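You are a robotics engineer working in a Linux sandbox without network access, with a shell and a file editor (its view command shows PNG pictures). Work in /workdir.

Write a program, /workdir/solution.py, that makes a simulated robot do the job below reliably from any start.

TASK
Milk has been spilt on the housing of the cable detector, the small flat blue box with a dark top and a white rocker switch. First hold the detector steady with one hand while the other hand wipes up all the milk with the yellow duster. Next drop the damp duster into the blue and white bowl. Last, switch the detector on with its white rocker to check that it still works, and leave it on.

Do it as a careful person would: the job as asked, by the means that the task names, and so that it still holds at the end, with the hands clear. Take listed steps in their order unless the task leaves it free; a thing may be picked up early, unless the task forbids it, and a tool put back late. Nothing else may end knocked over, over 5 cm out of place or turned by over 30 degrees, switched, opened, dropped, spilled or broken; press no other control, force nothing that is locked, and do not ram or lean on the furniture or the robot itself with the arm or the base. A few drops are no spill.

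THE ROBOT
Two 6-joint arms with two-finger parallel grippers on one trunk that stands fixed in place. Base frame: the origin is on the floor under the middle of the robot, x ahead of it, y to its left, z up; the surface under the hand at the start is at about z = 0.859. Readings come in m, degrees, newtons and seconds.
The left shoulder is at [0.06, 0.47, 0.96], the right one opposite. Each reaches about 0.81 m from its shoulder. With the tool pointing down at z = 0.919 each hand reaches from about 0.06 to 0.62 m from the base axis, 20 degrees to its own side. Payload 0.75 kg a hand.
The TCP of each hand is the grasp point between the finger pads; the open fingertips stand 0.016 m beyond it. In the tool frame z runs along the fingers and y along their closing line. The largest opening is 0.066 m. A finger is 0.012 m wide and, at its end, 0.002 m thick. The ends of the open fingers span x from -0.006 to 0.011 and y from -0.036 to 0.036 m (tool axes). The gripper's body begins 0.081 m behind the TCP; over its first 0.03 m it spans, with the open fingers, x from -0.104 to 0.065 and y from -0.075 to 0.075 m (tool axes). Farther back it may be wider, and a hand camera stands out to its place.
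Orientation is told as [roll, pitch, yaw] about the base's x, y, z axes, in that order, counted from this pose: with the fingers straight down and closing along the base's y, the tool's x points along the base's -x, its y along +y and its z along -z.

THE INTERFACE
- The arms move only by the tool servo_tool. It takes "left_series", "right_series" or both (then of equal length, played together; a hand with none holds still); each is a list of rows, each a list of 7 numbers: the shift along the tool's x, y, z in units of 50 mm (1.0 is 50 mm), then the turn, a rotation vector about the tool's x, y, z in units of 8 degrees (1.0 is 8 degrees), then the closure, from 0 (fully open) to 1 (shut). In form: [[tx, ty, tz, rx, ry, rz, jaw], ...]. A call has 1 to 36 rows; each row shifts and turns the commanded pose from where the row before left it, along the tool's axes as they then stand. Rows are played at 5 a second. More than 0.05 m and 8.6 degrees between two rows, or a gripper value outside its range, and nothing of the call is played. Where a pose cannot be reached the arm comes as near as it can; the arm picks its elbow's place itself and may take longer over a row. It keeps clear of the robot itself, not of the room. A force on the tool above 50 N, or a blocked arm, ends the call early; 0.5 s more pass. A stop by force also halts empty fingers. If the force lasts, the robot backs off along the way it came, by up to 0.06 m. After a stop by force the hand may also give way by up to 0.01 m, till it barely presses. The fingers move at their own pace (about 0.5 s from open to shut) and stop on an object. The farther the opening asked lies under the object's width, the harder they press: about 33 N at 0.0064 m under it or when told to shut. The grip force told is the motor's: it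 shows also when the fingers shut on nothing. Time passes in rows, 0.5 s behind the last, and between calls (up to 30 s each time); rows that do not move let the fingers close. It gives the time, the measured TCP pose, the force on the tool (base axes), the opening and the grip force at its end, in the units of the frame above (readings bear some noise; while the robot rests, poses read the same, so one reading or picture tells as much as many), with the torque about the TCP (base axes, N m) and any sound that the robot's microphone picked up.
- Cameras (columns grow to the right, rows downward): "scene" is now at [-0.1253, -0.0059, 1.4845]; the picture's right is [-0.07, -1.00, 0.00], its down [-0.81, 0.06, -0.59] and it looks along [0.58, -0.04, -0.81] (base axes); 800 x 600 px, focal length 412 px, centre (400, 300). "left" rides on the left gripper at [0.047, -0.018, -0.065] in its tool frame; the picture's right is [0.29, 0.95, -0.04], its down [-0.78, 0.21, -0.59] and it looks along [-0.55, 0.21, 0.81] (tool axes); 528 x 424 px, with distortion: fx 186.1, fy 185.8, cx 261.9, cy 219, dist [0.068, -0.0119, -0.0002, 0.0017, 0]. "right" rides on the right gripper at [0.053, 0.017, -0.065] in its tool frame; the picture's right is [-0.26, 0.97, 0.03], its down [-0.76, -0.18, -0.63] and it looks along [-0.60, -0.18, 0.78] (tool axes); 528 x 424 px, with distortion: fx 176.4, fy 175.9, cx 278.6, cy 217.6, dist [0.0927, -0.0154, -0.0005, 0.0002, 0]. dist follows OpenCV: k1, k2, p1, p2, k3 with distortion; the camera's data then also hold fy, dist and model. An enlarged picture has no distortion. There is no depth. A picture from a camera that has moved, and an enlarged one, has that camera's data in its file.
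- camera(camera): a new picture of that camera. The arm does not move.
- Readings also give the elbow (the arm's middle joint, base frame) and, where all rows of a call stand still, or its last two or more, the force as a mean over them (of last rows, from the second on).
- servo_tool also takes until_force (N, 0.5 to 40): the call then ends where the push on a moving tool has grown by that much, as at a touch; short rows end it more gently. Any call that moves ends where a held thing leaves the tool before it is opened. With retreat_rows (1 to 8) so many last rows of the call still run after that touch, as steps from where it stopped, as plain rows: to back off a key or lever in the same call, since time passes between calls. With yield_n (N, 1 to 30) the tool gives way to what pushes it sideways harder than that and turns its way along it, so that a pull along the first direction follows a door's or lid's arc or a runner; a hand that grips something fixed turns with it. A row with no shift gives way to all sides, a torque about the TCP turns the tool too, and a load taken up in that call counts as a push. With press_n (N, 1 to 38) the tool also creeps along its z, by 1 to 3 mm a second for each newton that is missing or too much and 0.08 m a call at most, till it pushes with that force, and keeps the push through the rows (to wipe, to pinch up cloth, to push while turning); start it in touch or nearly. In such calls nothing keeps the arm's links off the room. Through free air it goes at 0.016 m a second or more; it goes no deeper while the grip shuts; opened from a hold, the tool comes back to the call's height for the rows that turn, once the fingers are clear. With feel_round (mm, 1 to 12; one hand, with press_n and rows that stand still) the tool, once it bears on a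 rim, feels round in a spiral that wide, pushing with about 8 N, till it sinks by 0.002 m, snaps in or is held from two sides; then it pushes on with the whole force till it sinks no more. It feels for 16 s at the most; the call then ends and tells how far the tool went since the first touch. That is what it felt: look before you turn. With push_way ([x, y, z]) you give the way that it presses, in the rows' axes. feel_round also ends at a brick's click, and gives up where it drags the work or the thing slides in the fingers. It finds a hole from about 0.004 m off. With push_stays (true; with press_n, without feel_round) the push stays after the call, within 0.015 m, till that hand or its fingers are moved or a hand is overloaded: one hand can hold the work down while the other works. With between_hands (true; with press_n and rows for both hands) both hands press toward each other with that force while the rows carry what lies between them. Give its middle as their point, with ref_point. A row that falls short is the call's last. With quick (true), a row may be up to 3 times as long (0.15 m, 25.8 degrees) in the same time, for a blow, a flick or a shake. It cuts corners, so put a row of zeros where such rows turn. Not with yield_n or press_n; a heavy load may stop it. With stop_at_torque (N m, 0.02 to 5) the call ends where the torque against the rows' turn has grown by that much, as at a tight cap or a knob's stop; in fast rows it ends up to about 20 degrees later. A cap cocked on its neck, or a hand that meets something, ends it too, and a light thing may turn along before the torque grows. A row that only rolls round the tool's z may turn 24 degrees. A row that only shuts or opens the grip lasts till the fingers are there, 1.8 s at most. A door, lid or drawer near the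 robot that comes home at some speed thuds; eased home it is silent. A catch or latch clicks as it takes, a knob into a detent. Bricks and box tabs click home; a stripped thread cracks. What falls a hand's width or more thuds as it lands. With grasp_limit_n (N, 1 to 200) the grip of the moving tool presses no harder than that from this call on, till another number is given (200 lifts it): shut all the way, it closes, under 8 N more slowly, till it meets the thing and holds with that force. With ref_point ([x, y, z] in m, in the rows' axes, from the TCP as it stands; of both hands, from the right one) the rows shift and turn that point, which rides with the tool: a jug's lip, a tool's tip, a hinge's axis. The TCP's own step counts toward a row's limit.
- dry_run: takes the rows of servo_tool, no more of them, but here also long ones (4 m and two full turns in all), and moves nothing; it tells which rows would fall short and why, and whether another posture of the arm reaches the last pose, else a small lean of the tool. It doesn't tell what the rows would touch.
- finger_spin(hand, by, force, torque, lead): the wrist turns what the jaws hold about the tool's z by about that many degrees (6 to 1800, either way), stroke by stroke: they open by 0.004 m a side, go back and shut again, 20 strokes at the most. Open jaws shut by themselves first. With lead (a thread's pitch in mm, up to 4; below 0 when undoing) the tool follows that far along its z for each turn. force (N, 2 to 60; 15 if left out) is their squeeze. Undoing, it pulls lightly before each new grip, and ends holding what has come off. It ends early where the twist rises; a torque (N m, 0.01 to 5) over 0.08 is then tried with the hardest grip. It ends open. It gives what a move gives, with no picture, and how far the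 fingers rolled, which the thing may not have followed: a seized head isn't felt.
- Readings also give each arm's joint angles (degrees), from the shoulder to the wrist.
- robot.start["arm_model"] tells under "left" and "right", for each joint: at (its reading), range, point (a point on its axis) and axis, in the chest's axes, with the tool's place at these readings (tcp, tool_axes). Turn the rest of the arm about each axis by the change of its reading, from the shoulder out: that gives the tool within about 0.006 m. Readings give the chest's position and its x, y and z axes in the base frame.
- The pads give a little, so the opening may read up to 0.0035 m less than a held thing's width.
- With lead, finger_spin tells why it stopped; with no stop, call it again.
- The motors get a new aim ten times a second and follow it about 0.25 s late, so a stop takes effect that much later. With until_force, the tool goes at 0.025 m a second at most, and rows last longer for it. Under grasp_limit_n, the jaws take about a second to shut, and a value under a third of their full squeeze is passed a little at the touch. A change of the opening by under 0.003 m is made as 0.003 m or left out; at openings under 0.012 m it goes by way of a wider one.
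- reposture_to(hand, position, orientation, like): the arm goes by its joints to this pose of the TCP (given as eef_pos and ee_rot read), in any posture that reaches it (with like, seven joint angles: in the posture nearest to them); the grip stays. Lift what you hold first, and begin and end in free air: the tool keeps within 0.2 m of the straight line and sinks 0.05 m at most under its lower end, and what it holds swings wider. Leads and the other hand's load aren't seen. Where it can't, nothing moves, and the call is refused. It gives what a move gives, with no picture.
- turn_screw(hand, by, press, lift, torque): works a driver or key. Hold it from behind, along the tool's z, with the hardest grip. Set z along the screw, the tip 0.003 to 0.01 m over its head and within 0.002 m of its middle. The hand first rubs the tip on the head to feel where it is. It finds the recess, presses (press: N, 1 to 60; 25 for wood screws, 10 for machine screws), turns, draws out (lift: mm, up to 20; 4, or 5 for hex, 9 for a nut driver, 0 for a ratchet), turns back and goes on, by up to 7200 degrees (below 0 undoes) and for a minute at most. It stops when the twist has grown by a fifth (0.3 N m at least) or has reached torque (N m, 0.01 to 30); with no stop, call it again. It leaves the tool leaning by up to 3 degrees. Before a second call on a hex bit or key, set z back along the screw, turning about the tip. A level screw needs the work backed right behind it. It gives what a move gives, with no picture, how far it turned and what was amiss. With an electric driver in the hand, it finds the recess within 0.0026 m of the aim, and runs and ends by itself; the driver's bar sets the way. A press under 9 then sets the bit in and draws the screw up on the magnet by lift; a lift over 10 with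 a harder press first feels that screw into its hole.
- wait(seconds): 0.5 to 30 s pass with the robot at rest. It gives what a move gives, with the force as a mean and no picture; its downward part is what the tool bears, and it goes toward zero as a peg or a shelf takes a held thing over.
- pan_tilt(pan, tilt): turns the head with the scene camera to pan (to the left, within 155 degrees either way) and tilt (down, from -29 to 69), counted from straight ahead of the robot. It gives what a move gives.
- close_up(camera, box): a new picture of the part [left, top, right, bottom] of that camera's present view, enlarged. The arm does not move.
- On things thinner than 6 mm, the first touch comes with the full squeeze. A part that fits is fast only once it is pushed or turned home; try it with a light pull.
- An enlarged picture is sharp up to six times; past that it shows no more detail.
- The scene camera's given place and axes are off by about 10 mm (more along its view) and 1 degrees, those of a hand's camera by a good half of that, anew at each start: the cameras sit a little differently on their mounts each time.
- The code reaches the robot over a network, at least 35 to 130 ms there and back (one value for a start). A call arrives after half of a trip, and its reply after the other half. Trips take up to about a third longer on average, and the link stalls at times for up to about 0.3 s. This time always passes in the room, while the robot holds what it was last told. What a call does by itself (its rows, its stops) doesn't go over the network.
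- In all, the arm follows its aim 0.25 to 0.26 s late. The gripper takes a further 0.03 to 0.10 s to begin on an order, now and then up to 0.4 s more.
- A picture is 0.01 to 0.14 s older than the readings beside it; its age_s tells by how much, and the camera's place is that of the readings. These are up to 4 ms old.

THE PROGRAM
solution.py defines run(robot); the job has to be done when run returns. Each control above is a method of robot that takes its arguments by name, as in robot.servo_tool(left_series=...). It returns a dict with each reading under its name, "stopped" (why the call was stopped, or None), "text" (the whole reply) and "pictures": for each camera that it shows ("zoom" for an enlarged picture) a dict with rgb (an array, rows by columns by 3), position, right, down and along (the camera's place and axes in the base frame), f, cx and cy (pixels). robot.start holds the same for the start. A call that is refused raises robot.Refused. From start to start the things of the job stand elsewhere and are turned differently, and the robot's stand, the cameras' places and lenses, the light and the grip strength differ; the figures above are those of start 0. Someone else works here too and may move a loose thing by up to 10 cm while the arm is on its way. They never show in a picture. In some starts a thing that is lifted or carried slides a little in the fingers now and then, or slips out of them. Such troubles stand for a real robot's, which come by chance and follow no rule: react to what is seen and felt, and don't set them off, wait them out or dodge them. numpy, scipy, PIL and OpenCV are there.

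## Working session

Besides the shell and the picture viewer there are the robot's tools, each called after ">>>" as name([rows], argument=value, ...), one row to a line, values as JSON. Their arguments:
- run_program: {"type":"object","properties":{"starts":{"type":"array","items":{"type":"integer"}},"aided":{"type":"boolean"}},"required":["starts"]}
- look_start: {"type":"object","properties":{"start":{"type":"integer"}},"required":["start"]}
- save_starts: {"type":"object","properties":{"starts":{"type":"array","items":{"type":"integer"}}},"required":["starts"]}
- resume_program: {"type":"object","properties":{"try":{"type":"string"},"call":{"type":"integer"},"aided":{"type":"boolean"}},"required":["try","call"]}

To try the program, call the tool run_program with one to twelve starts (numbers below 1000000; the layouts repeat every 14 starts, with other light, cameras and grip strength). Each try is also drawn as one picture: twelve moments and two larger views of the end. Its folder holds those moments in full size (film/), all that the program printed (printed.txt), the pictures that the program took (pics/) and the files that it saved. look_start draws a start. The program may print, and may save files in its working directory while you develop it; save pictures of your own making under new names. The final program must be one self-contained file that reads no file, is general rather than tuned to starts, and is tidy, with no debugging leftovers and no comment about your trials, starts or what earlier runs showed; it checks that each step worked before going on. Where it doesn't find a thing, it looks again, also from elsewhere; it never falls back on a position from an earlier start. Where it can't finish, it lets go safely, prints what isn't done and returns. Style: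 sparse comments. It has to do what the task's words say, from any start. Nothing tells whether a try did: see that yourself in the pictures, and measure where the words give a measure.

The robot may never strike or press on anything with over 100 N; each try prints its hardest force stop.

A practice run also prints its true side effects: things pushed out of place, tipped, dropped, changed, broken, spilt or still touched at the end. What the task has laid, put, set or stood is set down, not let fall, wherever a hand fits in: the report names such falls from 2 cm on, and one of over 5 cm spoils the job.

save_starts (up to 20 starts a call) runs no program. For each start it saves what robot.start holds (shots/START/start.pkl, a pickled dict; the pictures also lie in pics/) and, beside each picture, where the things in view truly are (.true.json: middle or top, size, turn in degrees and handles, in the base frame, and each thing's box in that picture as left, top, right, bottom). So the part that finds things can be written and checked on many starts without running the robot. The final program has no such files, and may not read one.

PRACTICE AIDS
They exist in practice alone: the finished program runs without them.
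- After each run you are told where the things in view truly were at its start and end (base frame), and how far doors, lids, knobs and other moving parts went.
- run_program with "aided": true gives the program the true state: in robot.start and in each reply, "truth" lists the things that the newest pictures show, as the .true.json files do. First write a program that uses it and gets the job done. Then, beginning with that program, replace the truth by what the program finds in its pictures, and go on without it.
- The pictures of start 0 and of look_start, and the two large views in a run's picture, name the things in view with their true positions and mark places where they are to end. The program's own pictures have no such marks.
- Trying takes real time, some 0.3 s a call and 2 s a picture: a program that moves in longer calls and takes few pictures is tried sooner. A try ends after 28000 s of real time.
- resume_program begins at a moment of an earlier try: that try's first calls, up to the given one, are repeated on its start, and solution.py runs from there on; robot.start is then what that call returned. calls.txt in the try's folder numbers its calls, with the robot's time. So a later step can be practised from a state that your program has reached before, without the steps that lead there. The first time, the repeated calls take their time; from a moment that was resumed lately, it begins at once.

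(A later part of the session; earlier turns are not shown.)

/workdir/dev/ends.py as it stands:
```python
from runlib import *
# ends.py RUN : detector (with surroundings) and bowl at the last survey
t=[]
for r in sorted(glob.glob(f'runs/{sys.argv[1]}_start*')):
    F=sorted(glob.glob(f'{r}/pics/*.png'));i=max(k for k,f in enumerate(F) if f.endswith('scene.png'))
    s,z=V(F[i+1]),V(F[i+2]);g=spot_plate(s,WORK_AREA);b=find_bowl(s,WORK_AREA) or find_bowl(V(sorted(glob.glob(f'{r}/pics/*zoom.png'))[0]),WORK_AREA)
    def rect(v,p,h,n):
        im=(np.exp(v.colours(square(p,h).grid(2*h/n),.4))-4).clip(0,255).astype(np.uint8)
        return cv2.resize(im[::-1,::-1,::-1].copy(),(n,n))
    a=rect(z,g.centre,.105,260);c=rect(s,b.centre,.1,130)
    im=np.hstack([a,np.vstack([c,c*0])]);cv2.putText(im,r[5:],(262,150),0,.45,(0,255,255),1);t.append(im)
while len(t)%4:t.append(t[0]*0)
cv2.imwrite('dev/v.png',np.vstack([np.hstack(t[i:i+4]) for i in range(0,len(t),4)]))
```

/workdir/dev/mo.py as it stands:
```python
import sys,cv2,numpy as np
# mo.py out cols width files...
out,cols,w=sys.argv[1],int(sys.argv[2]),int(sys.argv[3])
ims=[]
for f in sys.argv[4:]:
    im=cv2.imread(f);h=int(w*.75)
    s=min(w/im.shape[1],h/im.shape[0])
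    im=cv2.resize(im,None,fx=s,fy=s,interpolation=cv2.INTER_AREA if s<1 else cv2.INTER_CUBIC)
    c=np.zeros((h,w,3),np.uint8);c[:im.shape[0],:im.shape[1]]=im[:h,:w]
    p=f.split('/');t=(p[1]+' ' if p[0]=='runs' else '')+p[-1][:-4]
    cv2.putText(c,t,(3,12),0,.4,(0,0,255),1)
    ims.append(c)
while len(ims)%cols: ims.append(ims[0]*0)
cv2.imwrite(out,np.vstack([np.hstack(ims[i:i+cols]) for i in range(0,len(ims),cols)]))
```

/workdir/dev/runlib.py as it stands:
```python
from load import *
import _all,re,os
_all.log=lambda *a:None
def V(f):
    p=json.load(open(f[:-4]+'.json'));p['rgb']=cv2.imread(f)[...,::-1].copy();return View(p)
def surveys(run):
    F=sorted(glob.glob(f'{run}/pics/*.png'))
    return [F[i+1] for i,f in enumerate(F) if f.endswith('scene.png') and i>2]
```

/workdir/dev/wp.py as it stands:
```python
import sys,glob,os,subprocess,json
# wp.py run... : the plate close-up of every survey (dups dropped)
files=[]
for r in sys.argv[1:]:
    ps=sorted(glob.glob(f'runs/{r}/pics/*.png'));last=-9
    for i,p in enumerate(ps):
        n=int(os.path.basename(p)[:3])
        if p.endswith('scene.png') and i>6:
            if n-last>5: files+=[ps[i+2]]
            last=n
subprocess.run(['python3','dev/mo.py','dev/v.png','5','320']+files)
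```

View /workdir/dev/v.png

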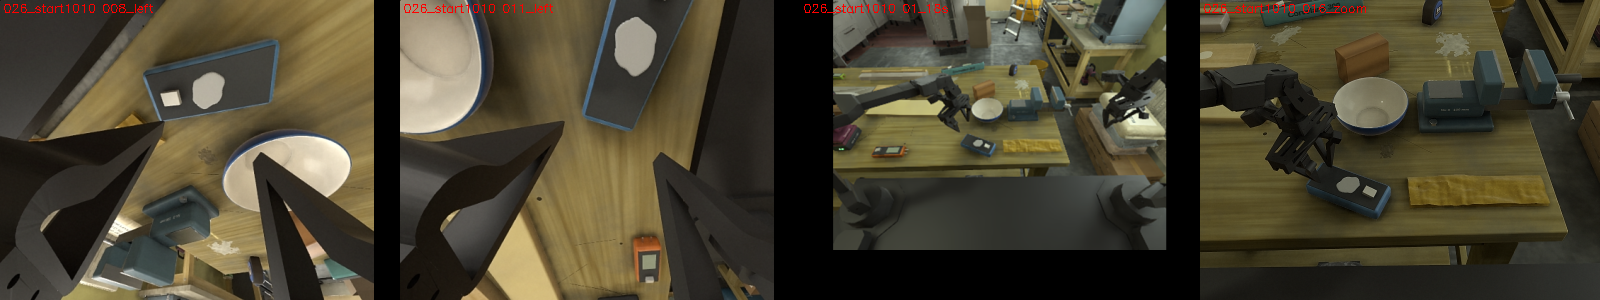

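>>> run_program(starts=[1012,1013,20417,73251,314159,500003,777777,901234])

```text
start 1012: the program ran to its end; ended at 174 s after 113 calls; force stops 0; side effects: none; picture: runs/027_start1012/film.png
truly, at the start (base frame, m): yellow duster middle [0.337, -0.132, 0.855], its own corners [[0.294, -0.259, 0.854], [0.295, -0.258, 0.856], [0.313, -0.004, 0.856], [0.312, -0.001, 0.854]], 53% lying open; cable detector middle [0.348, 0.088, 0.868], turned 69.0 degrees; cereal bowl middle [0.532, 0.147, 0.887], turned 117.0 degrees; cable detector switch middle [0.332, 0.046, 0.887], turned to -12.0 degrees (shut -12.0, open 12.0); vice jaw middle [0.539, -0.29, 0.953], slid to 0.0 (shut 0.0, open 0.064)
truly, at the end (base frame, m): yellow duster middle [0.551, 0.144, 0.879], its own corners [[0.526, 0.135, 0.862], [0.516, 0.145, 0.862], [0.538, 0.187, 0.875], [0.539, 0.187, 0.87]], 16% lying open; cable detector middle [0.348, 0.083, 0.868], turned 69.0 degrees; cereal bowl middle [0.532, 0.147, 0.887], turned 117.0 degrees; cable detector switch middle [0.333, 0.042, 0.887], turned to 12.0 degrees (shut -12.0, open 12.0); moisture meter middle [0.354, 0.5, 0.866], turned -97.0 degrees; moisture meter switch middle [0.36, 0.546, 0.883], turned to -12.0 degrees (shut -12.0, open 12.0); vice jaw middle [0.539, -0.29, 0.953], slid to 0.0 (shut 0.0, open 0.064); vice handle middle [0.563, -0.372, 0.897], turned to 0.0 degrees (shut 0.0, open 2880.0); pipe press trigger middle [0.407, 0.713, 1.008], slid to -0.0 (shut 0.0, open 0.008); pipe press middle [0.432, 0.716, 1.01], turned -179.0 degrees; pipe press battery middle [0.439, 0.714, 0.879], turned -179.0 degrees
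truly, parts that move: cable detector switch turns from -12 (shut) to 12 (open) degrees: -12 at the start, -12 to 12 on the way, 12 at the end; vice jaw slides from 0 (shut) to 64 (open) mm: 0 at the start, 0 to 0 on the way, 0 at the end; moisture meter switch turns from -12 (shut) to 12 (open) degrees: -12 at the start, -12 to -12 on the way, -12 at the end; vice handle turns from 0 (shut) to 2880 (open) degrees: 0 at the start, 0 to 0 on the way, 0 at the end; pipe press trigger slides from 0 (shut) to 8 (open) mm: -0 at the start, -0 to -0 on the way, -0 at the end
Done: the milk is wiped up, the duster is in the bowl and the detector is on.

start 1013: the program ran to its end; ended at 188 s after 121 calls; force stops 0; side effects: none; picture: runs/027_start1013/film.png
truly, at the start (base frame, m): yellow duster middle [0.421, -0.129, 0.854], its own corners [[0.398, -0.261, 0.853], [0.398, -0.26, 0.855], [0.378, -0.005, 0.855], [0.376, -0.003, 0.853]], 53% lying open; cable detector middle [0.409, 0.118, 0.867], turned -39.0 degrees; cereal bowl middle [0.716, 0.226, 0.887], turned 0.0 degrees; cable detector switch middle [0.374, 0.147, 0.886], turned to -12.0 degrees (shut -12.0, open 12.0); moisture meter middle [0.362, 0.501, 0.865], turned -130.0 degrees; moisture meter switch middle [0.391, 0.537, 0.882], turned to -12.0 degrees (shut -12.0, open 12.0); vice jaw middle [0.645, -0.254, 0.952], slid to 0.0 (shut 0.0, open 0.064)
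truly, at the end (base frame, m): yellow duster middle [0.719, 0.223, 0.887], its own corners [[0.694, 0.233, 0.861], [0.7, 0.244, 0.861], [0.701, 0.238, 0.863], [0.692, 0.238, 0.863]], 16% lying open; cable detector middle [0.404, 0.123, 0.867], turned -39.0 degrees; cereal bowl middle [0.716, 0.226, 0.887], turned 0.0 degrees; cable detector switch middle [0.37, 0.151, 0.886], turned to 12.0 degrees (shut -12.0, open 12.0); moisture meter middle [0.362, 0.501, 0.865], turned -130.0 degrees; moisture meter switch middle [0.391, 0.537, 0.882], turned to -12.0 degrees (shut -12.0, open 12.0); pipe press middle [0.388, 0.724, 1.009], turned -171.0 degrees; vice jaw middle [0.645, -0.254, 0.952], slid to 0.0 (shut 0.0, open 0.064); pipe press battery middle [0.395, 0.723, 0.878], turned -171.0 degrees
truly, parts that move: cable detector switch turns from -12 (shut) to 12 (open) degrees: -12 at the start, -12 to 12 on the way, 12 at the end; moisture meter switch turns from -12 (shut) to 12 (open) degrees: -12 at the start, -12 to -12 on the way, -12 at the end; vice jaw slides from 0 (shut) to 64 (open) mm: 0 at the start, 0 to 0 on the way, 0 at the end; vice handle turns from 0 (shut) to 2880 (open) degrees: 0 at the start, 0 to 0 on the way, 0 at the end
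Done: the milk is wiped up, the duster is in the bowl and the detector is on.

start 20417: the program ran to its end; ended at 280 s after 186 calls; force stops 0; side effects: none; picture: runs/027_start20417/film.png
truly, at the start (base frame, m): yellow duster middle [0.421, -0.129, 0.854], its own corners [[0.398, -0.261, 0.853], [0.398, -0.26, 0.855], [0.378, -0.005, 0.855], [0.376, -0.003, 0.853]], 53% lying open; cable detector middle [0.409, 0.118, 0.867], turned -39.0 degrees; cereal bowl middle [0.716, 0.226, 0.887], turned 0.0 degrees; cable detector switch middle [0.374, 0.147, 0.886], turned to -12.0 degrees (shut -12.0, open 12.0); moisture meter middle [0.362, 0.501, 0.865], turned -130.0 degrees; moisture meter switch middle [0.391, 0.537, 0.882], turned to -12.0 degrees (shut -12.0, open 12.0); vice jaw middle [0.645, -0.254, 0.952], slid to 0.0 (shut 0.0, open 0.064)
truly, at the end (base frame, m): yellow duster middle [0.719, 0.242, 0.876], its own corners [[0.688, 0.217, 0.861], [0.741, 0.257, 0.866], [0.684, 0.21, 0.863], [0.684, 0.211, 0.861]], 17% lying open; cable detector middle [0.409, 0.119, 0.867], turned -40.0 degrees; cereal bowl middle [0.716, 0.226, 0.887], turned 0.0 degrees; cable detector switch middle [0.375, 0.148, 0.886], turned to 12.0 degrees (shut -12.0, open 12.0); moisture meter middle [0.362, 0.501, 0.865], turned -130.0 degrees; moisture meter switch middle [0.391, 0.537, 0.882], turned to -12.0 degrees (shut -12.0, open 12.0); press jaw middle [0.3, 0.734, 1.053], slid to -0.0 (shut 0.0, open 0.018); pipe press trigger middle [0.364, 0.717, 1.007], slid to -0.0 (shut 0.0, open 0.008); pipe press middle [0.388, 0.724, 1.009], turned -171.0 degrees; vice jaw middle [0.645, -0.254, 0.952], slid to 0.0 (shut 0.0, open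 0.064); pipe press battery middle [0.395, 0.723, 0.878], turned -171.0 degrees
truly, parts that move: cable detector switch turns from -12 (shut) to 12 (open) degrees: -12 at the start, -12 to 12 on the way, 12 at the end; moisture meter switch turns from -12 (shut) to 12 (open) degrees: -12 at the start, -12 to -12 on the way, -12 at the end; vice jaw slides from 0 (shut) to 64 (open) mm: 0 at the start, 0 to 0 on the way, 0 at the end; pipe press trigger slides from 0 (shut) to 8 (open) mm: -0 at the start, -0 to -0 on the way, -0 at the end; press jaw slides from 0 (shut) to 18 (open) mm: -0 at the start, -0 to -0 on the way, -0 at the end; vice handle turns from 0 (shut) to 2880 (open) degrees: 0 at the start, 0 to 0 on the way, 0 at the end; digital level switch turns from -12 (shut) to 12 (open) degrees: -12 at the start, -12 to -12 on the way, -12 at the end
Done: the milk is wiped up, the duster is in the bowl and the detector is on.

start 73251: the program ran to its end; ended at 203 s after 121 calls; force stops 0; side effects: none; picture: runs/027_start73251/film.png
truly, at the start (base frame, m): yellow duster middle [0.371, -0.173, 0.869], its own corners [[0.347, -0.305, 0.868], [0.347, -0.304, 0.87], [0.33, -0.05, 0.87], [0.328, -0.047, 0.869]], 53% lying open; cable detector middle [0.374, 0.045, 0.882], turned -38.0 degrees; cereal bowl middle [0.68, 0.182, 0.904], turned 80.0 degrees; cable detector switch middle [0.338, 0.073, 0.901], turned to -12.0 degrees (shut -12.0, open 12.0); moisture meter middle [0.315, 0.456, 0.88], turned -92.0 degrees; vice jaw middle [0.594, -0.301, 0.967], slid to 0.0 (shut 0.0, open 0.064); moisture meter switch middle [0.317, 0.502, 0.897], turned to -12.0 degrees (shut -12.0, open 12.0)
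truly, at the end (base frame, m): yellow duster middle [0.686, 0.187, 0.901], its own corners [[0.7, 0.209, 0.879], [0.699, 0.216, 0.882], [0.712, 0.181, 0.877], [0.711, 0.185, 0.878]], 20% lying open; cable detector middle [0.374, 0.043, 0.882], turned -38.0 degrees; cereal bowl middle [0.68, 0.182, 0.904], turned 80.0 degrees; cable detector switch middle [0.34, 0.071, 0.901], turned to 12.0 degrees (shut -12.0, open 12.0); moisture meter middle [0.315, 0.456, 0.88], turned -92.0 degrees; moisture meter switch middle [0.317, 0.502, 0.897], turned to -12.0 degrees (shut -12.0, open 12.0); pipe press trigger middle [0.321, 0.673, 1.022], slid to -0.0 (shut 0.0, open 0.008); press jaw middle [0.258, 0.691, 1.068], slid to -0.0 (shut 0.0, open 0.018); pipe press middle [0.345, 0.68, 1.025], turned -171.0 degrees; vice jaw middle [0.594, -0.301, 0.967], slid to 0.0 (shut 0.0, open 0.064); pipe press battery middle [0.353, 0.678, 0.893], turned -171.0 degrees; painted skirting length middle [0.585, 0.508, 0.878], turned -87.0 degrees; vice handle middle [0.629, -0.379, 0.911], turned to 0.0 degrees (shut 0.0, open 2880.0)
truly, parts that move: cable detector switch turns from -12 (shut) to 12 (open) degrees: -12 at the start, -12 to 12 on the way, 12 at the end; vice jaw slides from 0 (shut) to 64 (open) mm: 0 at the start, 0 to 0 on the way, 0 at the end; moisture meter switch turns from -12 (shut) to 12 (open) degrees: -12 at the start, -12 to -12 on the way, -12 at the end; vice handle turns from 0 (shut) to 2880 (open) degrees: 0 at the start, 0 to 0 on the way, 0 at the end; pipe press trigger slides from 0 (shut) to 8 (open) mm: -0 at the start, -0 to -0 on the way, -0 at the end; press jaw slides from 0 (shut) to 18 (open) mm: -0 at the start, -0 to -0 on the way,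 -0 at the end; digital level switch turns from -12 (shut) to 12 (open) degrees: -12 at the start, -12 to -12 on the way, -12 at the end
Done: the milk is wiped up, the duster is in the bowl and the detector is on.

start 314159: the program ran to its end; ended at 188 s after 117 calls; force stops 0; side effects: none; picture: runs/027_start314159/film.png
truly, at the start (base frame, m): yellow duster middle [0.335, -0.157, 0.867], its own corners [[0.306, -0.289, 0.866], [0.307, -0.288, 0.868], [0.297, -0.033, 0.868], [0.295, -0.03, 0.867]], 53% lying open; cable detector middle [0.352, 0.078, 0.88], turned -16.0 degrees; cereal bowl middle [0.604, 0.186, 0.899], turned -172.0 degrees; cable detector switch middle [0.309, 0.09, 0.899], turned to -12.0 degrees (shut -12.0, open 12.0); moisture meter middle [0.294, 0.476, 0.878], turned -49.0 degrees; moisture meter switch middle [0.263, 0.511, 0.895], turned to -12.0 degrees (shut -12.0, open 12.0); vice jaw middle [0.553, -0.291, 0.966], slid to 0.0 (shut 0.0, open 0.064)
truly, at the end (base frame, m): yellow duster middle [0.589, 0.182, 0.89], its own corners [[0.592, 0.181, 0.874], [0.591, 0.197, 0.874], [0.596, 0.157, 0.875], [0.591, 0.165, 0.874]], 13% lying open; cable detector middle [0.348, 0.085, 0.88], turned -16.0 degrees; cereal bowl middle [0.604, 0.186, 0.899], turned -172.0 degrees; cable detector switch middle [0.305, 0.097, 0.899], turned to 12.0 degrees (shut -12.0, open 12.0); moisture meter switch middle [0.263, 0.511, 0.895], turned to -12.0 degrees (shut -12.0, open 12.0); moisture meter middle [0.294, 0.476, 0.878], turned -49.0 degrees; pipe press trigger middle [0.309, 0.69, 1.02], slid to -0.0 (shut 0.0, open 0.008); pipe press middle [0.334, 0.696, 1.023], turned -173.0 degrees; vice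 jaw middle [0.553, -0.291, 0.966], slid to 0.0 (shut 0.0, open 0.064); vice handle middle [0.586, -0.371, 0.909], turned to 0.0 degrees (shut 0.0, open 2880.0); pipe press battery middle [0.341, 0.694, 0.891], turned -173.0 degrees; painted skirting length middle [0.546, 0.513, 0.876], turned -90.0 degrees
truly, parts that move: cable detector switch turns from -12 (shut) to 12 (open) degrees: -12 at the start, -12 to 12 on the way, 12 at the end; moisture meter switch turns from -12 (shut) to 12 (open) degrees: -12 at the start, -12 to -12 on the way, -12 at the end; vice jaw slides from 0 (shut) to 64 (open) mm: 0 at the start, 0 to 0 on the way, 0 at the end; vice handle turns from 0 (shut) to 2880 (open) degrees: 0 at the start, 0 to 0 on the way, 0 at the end; pipe press trigger slides from 0 (shut) to 8 (open) mm: -0 at the start, -0 to -0 on the way, -0 at the end; digital level switch turns from -12 (shut) to 12 (open) degrees: -12 at the start, -12 to -12 on the way, -12 at the end
Done: the milk is wiped up, the duster is in the bowl and the detector is on.

start 500003: the program ran to its end; ended at 173 s after 109 calls; force stops 0; side effects: none; picture: runs/027_start500003/film.png
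truly, at the start (base frame, m): yellow duster middle [0.297, -0.148, 0.867], its own corners [[0.257, -0.276, 0.867], [0.258, -0.275, 0.869], [0.27, -0.02, 0.869], [0.268, -0.018, 0.867]], 53% lying open; cable detector middle [0.316, 0.082, 0.881], turned -92.0 degrees; cereal bowl middle [0.483, 0.125, 0.9], turned 168.0 degrees; cable detector switch middle [0.317, 0.127, 0.9], turned to -12.0 degrees (shut -12.0, open 12.0); vice jaw middle [0.503, -0.3, 0.966], slid to 0.0 (shut 0.0, open 0.064); moisture meter middle [0.311, 0.461, 0.879], turned -53.0 degrees; moisture meter switch middle [0.283, 0.498, 0.896], turned to -12.0 degrees (shut -12.0, open 12.0); oak block middle [0.653, 0.021, 0.908], turned 42.0 degrees; painted skirting length middle [0.558, 0.456, 0.877], turned -100.0 degrees; vice handle middle [0.529, -0.382, 0.91], turned to 0.0 degrees (shut 0.0, open 2880.0)
truly, at the end (base frame, m): yellow duster middle [0.495, 0.132, 0.892], its own corners [[0.483, 0.15, 0.875], [0.469, 0.139, 0.875], [0.474, 0.15, 0.877], [0.477, 0.148, 0.876]], 13% lying open; cable detector middle [0.315, 0.084, 0.881], turned -92.0 degrees; cereal bowl middle [0.483, 0.125, 0.9], turned 168.0 degrees; cable detector switch middle [0.316, 0.128, 0.9], turned to 12.0 degrees (shut -12.0, open 12.0); moisture meter switch middle [0.283, 0.498, 0.896], turned to -12.0 degrees (shut -12.0, open 12.0); moisture meter middle [0.311, 0.461, 0.879], turned -53.0 degrees; vice jaw middle [0.503, -0.3, 0.966], slid to 0.0 (shut 0.0, open 0.064); vice handle middle [0.529, -0.382, 0.91], turned to 0.0 degrees (shut 0.0, open 2880.0); pipe press trigger middle [0.344, 0.699, 1.02], slid to -0.0 (shut 0.0, open 0.008); pipe press middle [0.369, 0.702, 1.023], turned -178.0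 degrees; painted skirting length middle [0.558, 0.456, 0.877], turned -100.0 degrees; pipe press battery middle [0.376, 0.7, 0.892], turned -178.0 degrees
truly, parts that move: cable detector switch turns from -12 (shut) to 12 (open) degrees: -12 at the start, -12 to 12 on the way, 12 at the end; vice jaw slides from 0 (shut) to 64 (open) mm: 0 at the start, 0 to 0 on the way, 0 at the end; moisture meter switch turns from -12 (shut) to 12 (open) degrees: -12 at the start, -12 to -12 on the way, -12 at the end; vice handle turns from 0 (shut) to 2880 (open) degrees: 0 at the start, 0 to 0 on the way, 0 at the end; pipe press trigger slides from 0 (shut) to 8 (open) mm: -0 at the start, -0 to -0 on the way, -0 at the end
Done: the milk is wiped up, the duster is in the bowl and the detector is on.

start 777777: the program ran to its end; ended at 172 s after 109 calls; force stops 0; side effects: none; picture: runs/027_start777777/film.png
truly, at the start (base frame, m): yellow duster middle [0.297, -0.148, 0.867], its own corners [[0.257, -0.276, 0.867], [0.258, -0.275, 0.869], [0.27, -0.02, 0.869], [0.268, -0.018, 0.867]], 53% lying open; cable detector middle [0.316, 0.082, 0.881], turned -92.0 degrees; cereal bowl middle [0.483, 0.125, 0.9], turned 168.0 degrees; cable detector switch middle [0.317, 0.127, 0.9], turned to -12.0 degrees (shut -12.0, open 12.0); moisture meter middle [0.311, 0.461, 0.879], turned -53.0 degrees; vice jaw middle [0.503, -0.3, 0.966], slid to 0.0 (shut 0.0, open 0.064); moisture meter switch middle [0.283, 0.498, 0.896], turned to -12.0 degrees (shut -12.0, open 12.0); oak block middle [0.653, 0.021, 0.908], turned 42.0 degrees; painted skirting length middle [0.558, 0.456, 0.877], turned -100.0 degrees
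truly, at the end (base frame, m): yellow duster middle [0.498, 0.119, 0.893], its own corners [[0.487, 0.144, 0.878], [0.483, 0.132, 0.875], [0.48, 0.148, 0.882], [0.48, 0.148, 0.88]], 12% lying open; cable detector middle [0.315, 0.083, 0.881], turned -92.0 degrees; cereal bowl middle [0.483, 0.125, 0.9], turned 168.0 degrees; cable detector switch middle [0.316, 0.128, 0.9], turned to 12.0 degrees (shut -12.0, open 12.0); moisture meter switch middle [0.283, 0.498, 0.896], turned to -12.0 degrees (shut -12.0, open 12.0); moisture meter middle [0.311, 0.461, 0.879], turned -53.0 degrees; vice jaw middle [0.503, -0.3, 0.966], slid to 0.0 (shut 0.0, open 0.064); press jaw middle [0.283, 0.723, 1.066], slid to -0.0 (shut 0.0, open 0.018); pipe press trigger middle [0.344, 0.699, 1.02], slid to -0.0 (shut 0.0, open 0.008); vice handle middle [0.529, -0.382, 0.91], turned to 0.0 degrees (shut 0.0, open 2880.0); pipe press middle [0.369, 0.702, 1.023], turned -178.0 degrees; painted skirting length middle [0.558, 0.456, 0.877], turned -100.0 degrees; pipe press battery middle [0.376, 0.7, 0.892], turned -178.0 degrees
truly, parts that move: cable detector switch turns from -12 (shut) to 12 (open) degrees: -12 at the start, -12 to 12 on the way, 12 at the end; vice jaw slides from 0 (shut) to 64 (open) mm: 0 at the start, 0 to 0 on the way, 0 at the end; moisture meter switch turns from -12 (shut) to 12 (open) degrees: -12 at the start, -12 to -12 on the way, -12 at the end; vice handle turns from 0 (shut) to 2880 (open) degrees: 0 at the start, 0 to 0 on the way, 0 at the end; pipe press trigger slides from 0 (shut) to 8 (open) mm: -0 at the start, -0 to -0 on the way, -0 at the end; press jaw slides from 0 (shut) to 18 (open) mm: -0 at the start, -0 to -0 on the way, -0 at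 the end
Done: the milk is wiped up, the duster is in the bowl and the detector is on.

start 901234: the program ran to its end; ended at 195 s after 122 calls; force stops 0; side effects: none; picture: runs/027_start901234/film.png
truly, at the start (base frame, m): yellow duster middle [0.432, -0.154, 0.865], its own corners [[0.406, -0.286, 0.864], [0.406, -0.285, 0.866], [0.392, -0.03, 0.866], [0.39, -0.028, 0.864]], 53% lying open; cable detector middle [0.428, 0.067, 0.878], turned -75.0 degrees; cereal bowl middle [0.615, 0.178, 0.897], turned -46.0 degrees; cable detector switch middle [0.416, 0.111, 0.897], turned to -12.0 degrees (shut -12.0, open 12.0); moisture meter middle [0.38, 0.477, 0.876], turned -58.0 degrees; moisture meter switch middle [0.356, 0.516, 0.893], turned to -12.0 degrees (shut -12.0, open 12.0)
truly, at the end (base frame, m): yellow duster middle [0.617, 0.178, 0.9], its own corners [[0.591, 0.185, 0.872], [0.624, 0.229, 0.889], [0.613, 0.167, 0.872], [0.588, 0.185, 0.873]], 15% lying open; cable detector middle [0.428, 0.068, 0.878], turned -75.0 degrees; cereal bowl middle [0.615, 0.178, 0.897], turned -46.0 degrees; cable detector switch middle [0.417, 0.111, 0.897], turned to 12.0 degrees (shut -12.0, open 12.0); moisture meter switch middle [0.356, 0.516, 0.893], turned to -12.0 degrees (shut -12.0, open 12.0); moisture meter middle [0.38, 0.477, 0.876], turned -58.0 degrees; press jaw middle [0.331, 0.711, 1.064], slid to -0.0 (shut 0.0, open 0.018); pipe press trigger middle [0.394, 0.693, 1.018], slid to -0.0 (shut 0.0, open 0.008); pipe press middle [0.419, 0.699, 1.02], turned -172.0 degrees; pipe press battery middle [0.426, 0.698, 0.889], turned -172.0 degrees; vice jaw middle [0.653, -0.285, 0.963], slid to 0.0 (shut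 0.0, open 0.064)
truly, parts that move: cable detector switch turns from -12 (shut) to 12 (open) degrees: -12 at the start, -12 to 12 on the way, 12 at the end; moisture meter switch turns from -12 (shut) to 12 (open) degrees: -12 at the start, -12 to -12 on the way, -12 at the end; pipe press trigger slides from 0 (shut) to 8 (open) mm: -0 at the start, -0 to -0 on the way, -0 at the end; vice jaw slides from 0 (shut) to 64 (open) mm: 0 at the start, 0 to 0 on the way, 0 at the end; press jaw slides from 0 (shut) to 18 (open) mm: -0 at the start, -0 to -0 on the way, -0 at the end; vice handle turns from 0 (shut) to 2880 (open) degrees: 0 at the start, 0 to 0 on the way, 0 at the end
Done: the milk is wiped up, the duster is in the bowl and the detector is on.
```

```bash
cd /workdir; python3 dev/ends.py 027 && cp dev/v.png dev/v1.png; python3 dev/wp.py 027_start20417 && cp dev/v.png dev/v2.png; cmp solution.py runs/027_start1012/solution.py && cmp solution.py runs/026_start1000/solution.py && echo "same file as tried"; grep -nE "open\(|pickle|truth|#dev|FAULT|snap\(|[^.]log\(|print\(" solution.py
```

```text
same file as tried
1217:        print("A speck on the detector doesn't come off.")
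1335:            print(f"Not done: {', '.join(list(steps)[done:])} ({trouble}).")
1337:    print("Done: the milk is wiped up, the duster is in the bowl and the detector is on.")
```

View /workdir/dev/v1.png

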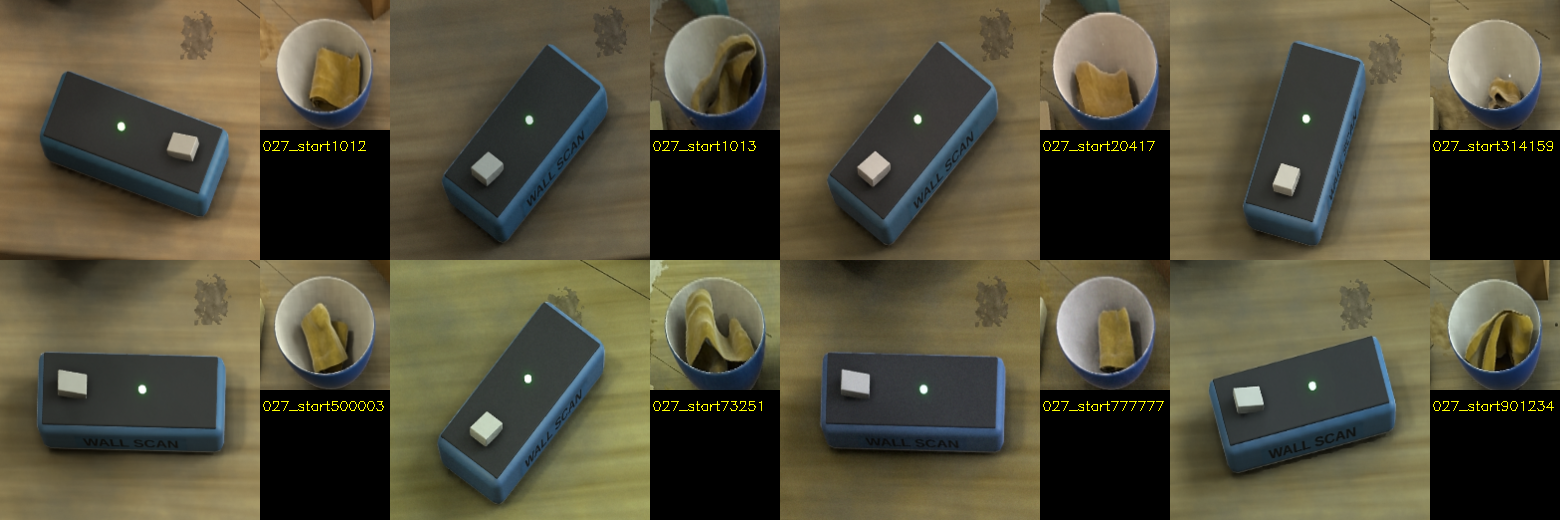

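View /workdir/dev/v2.png

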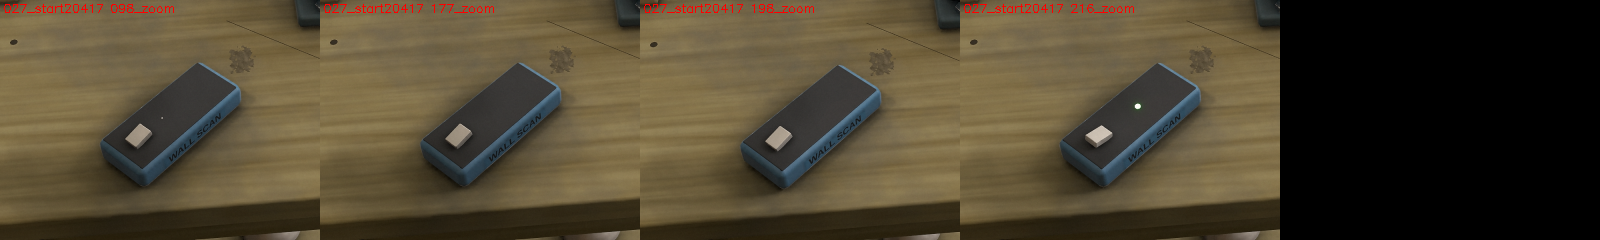

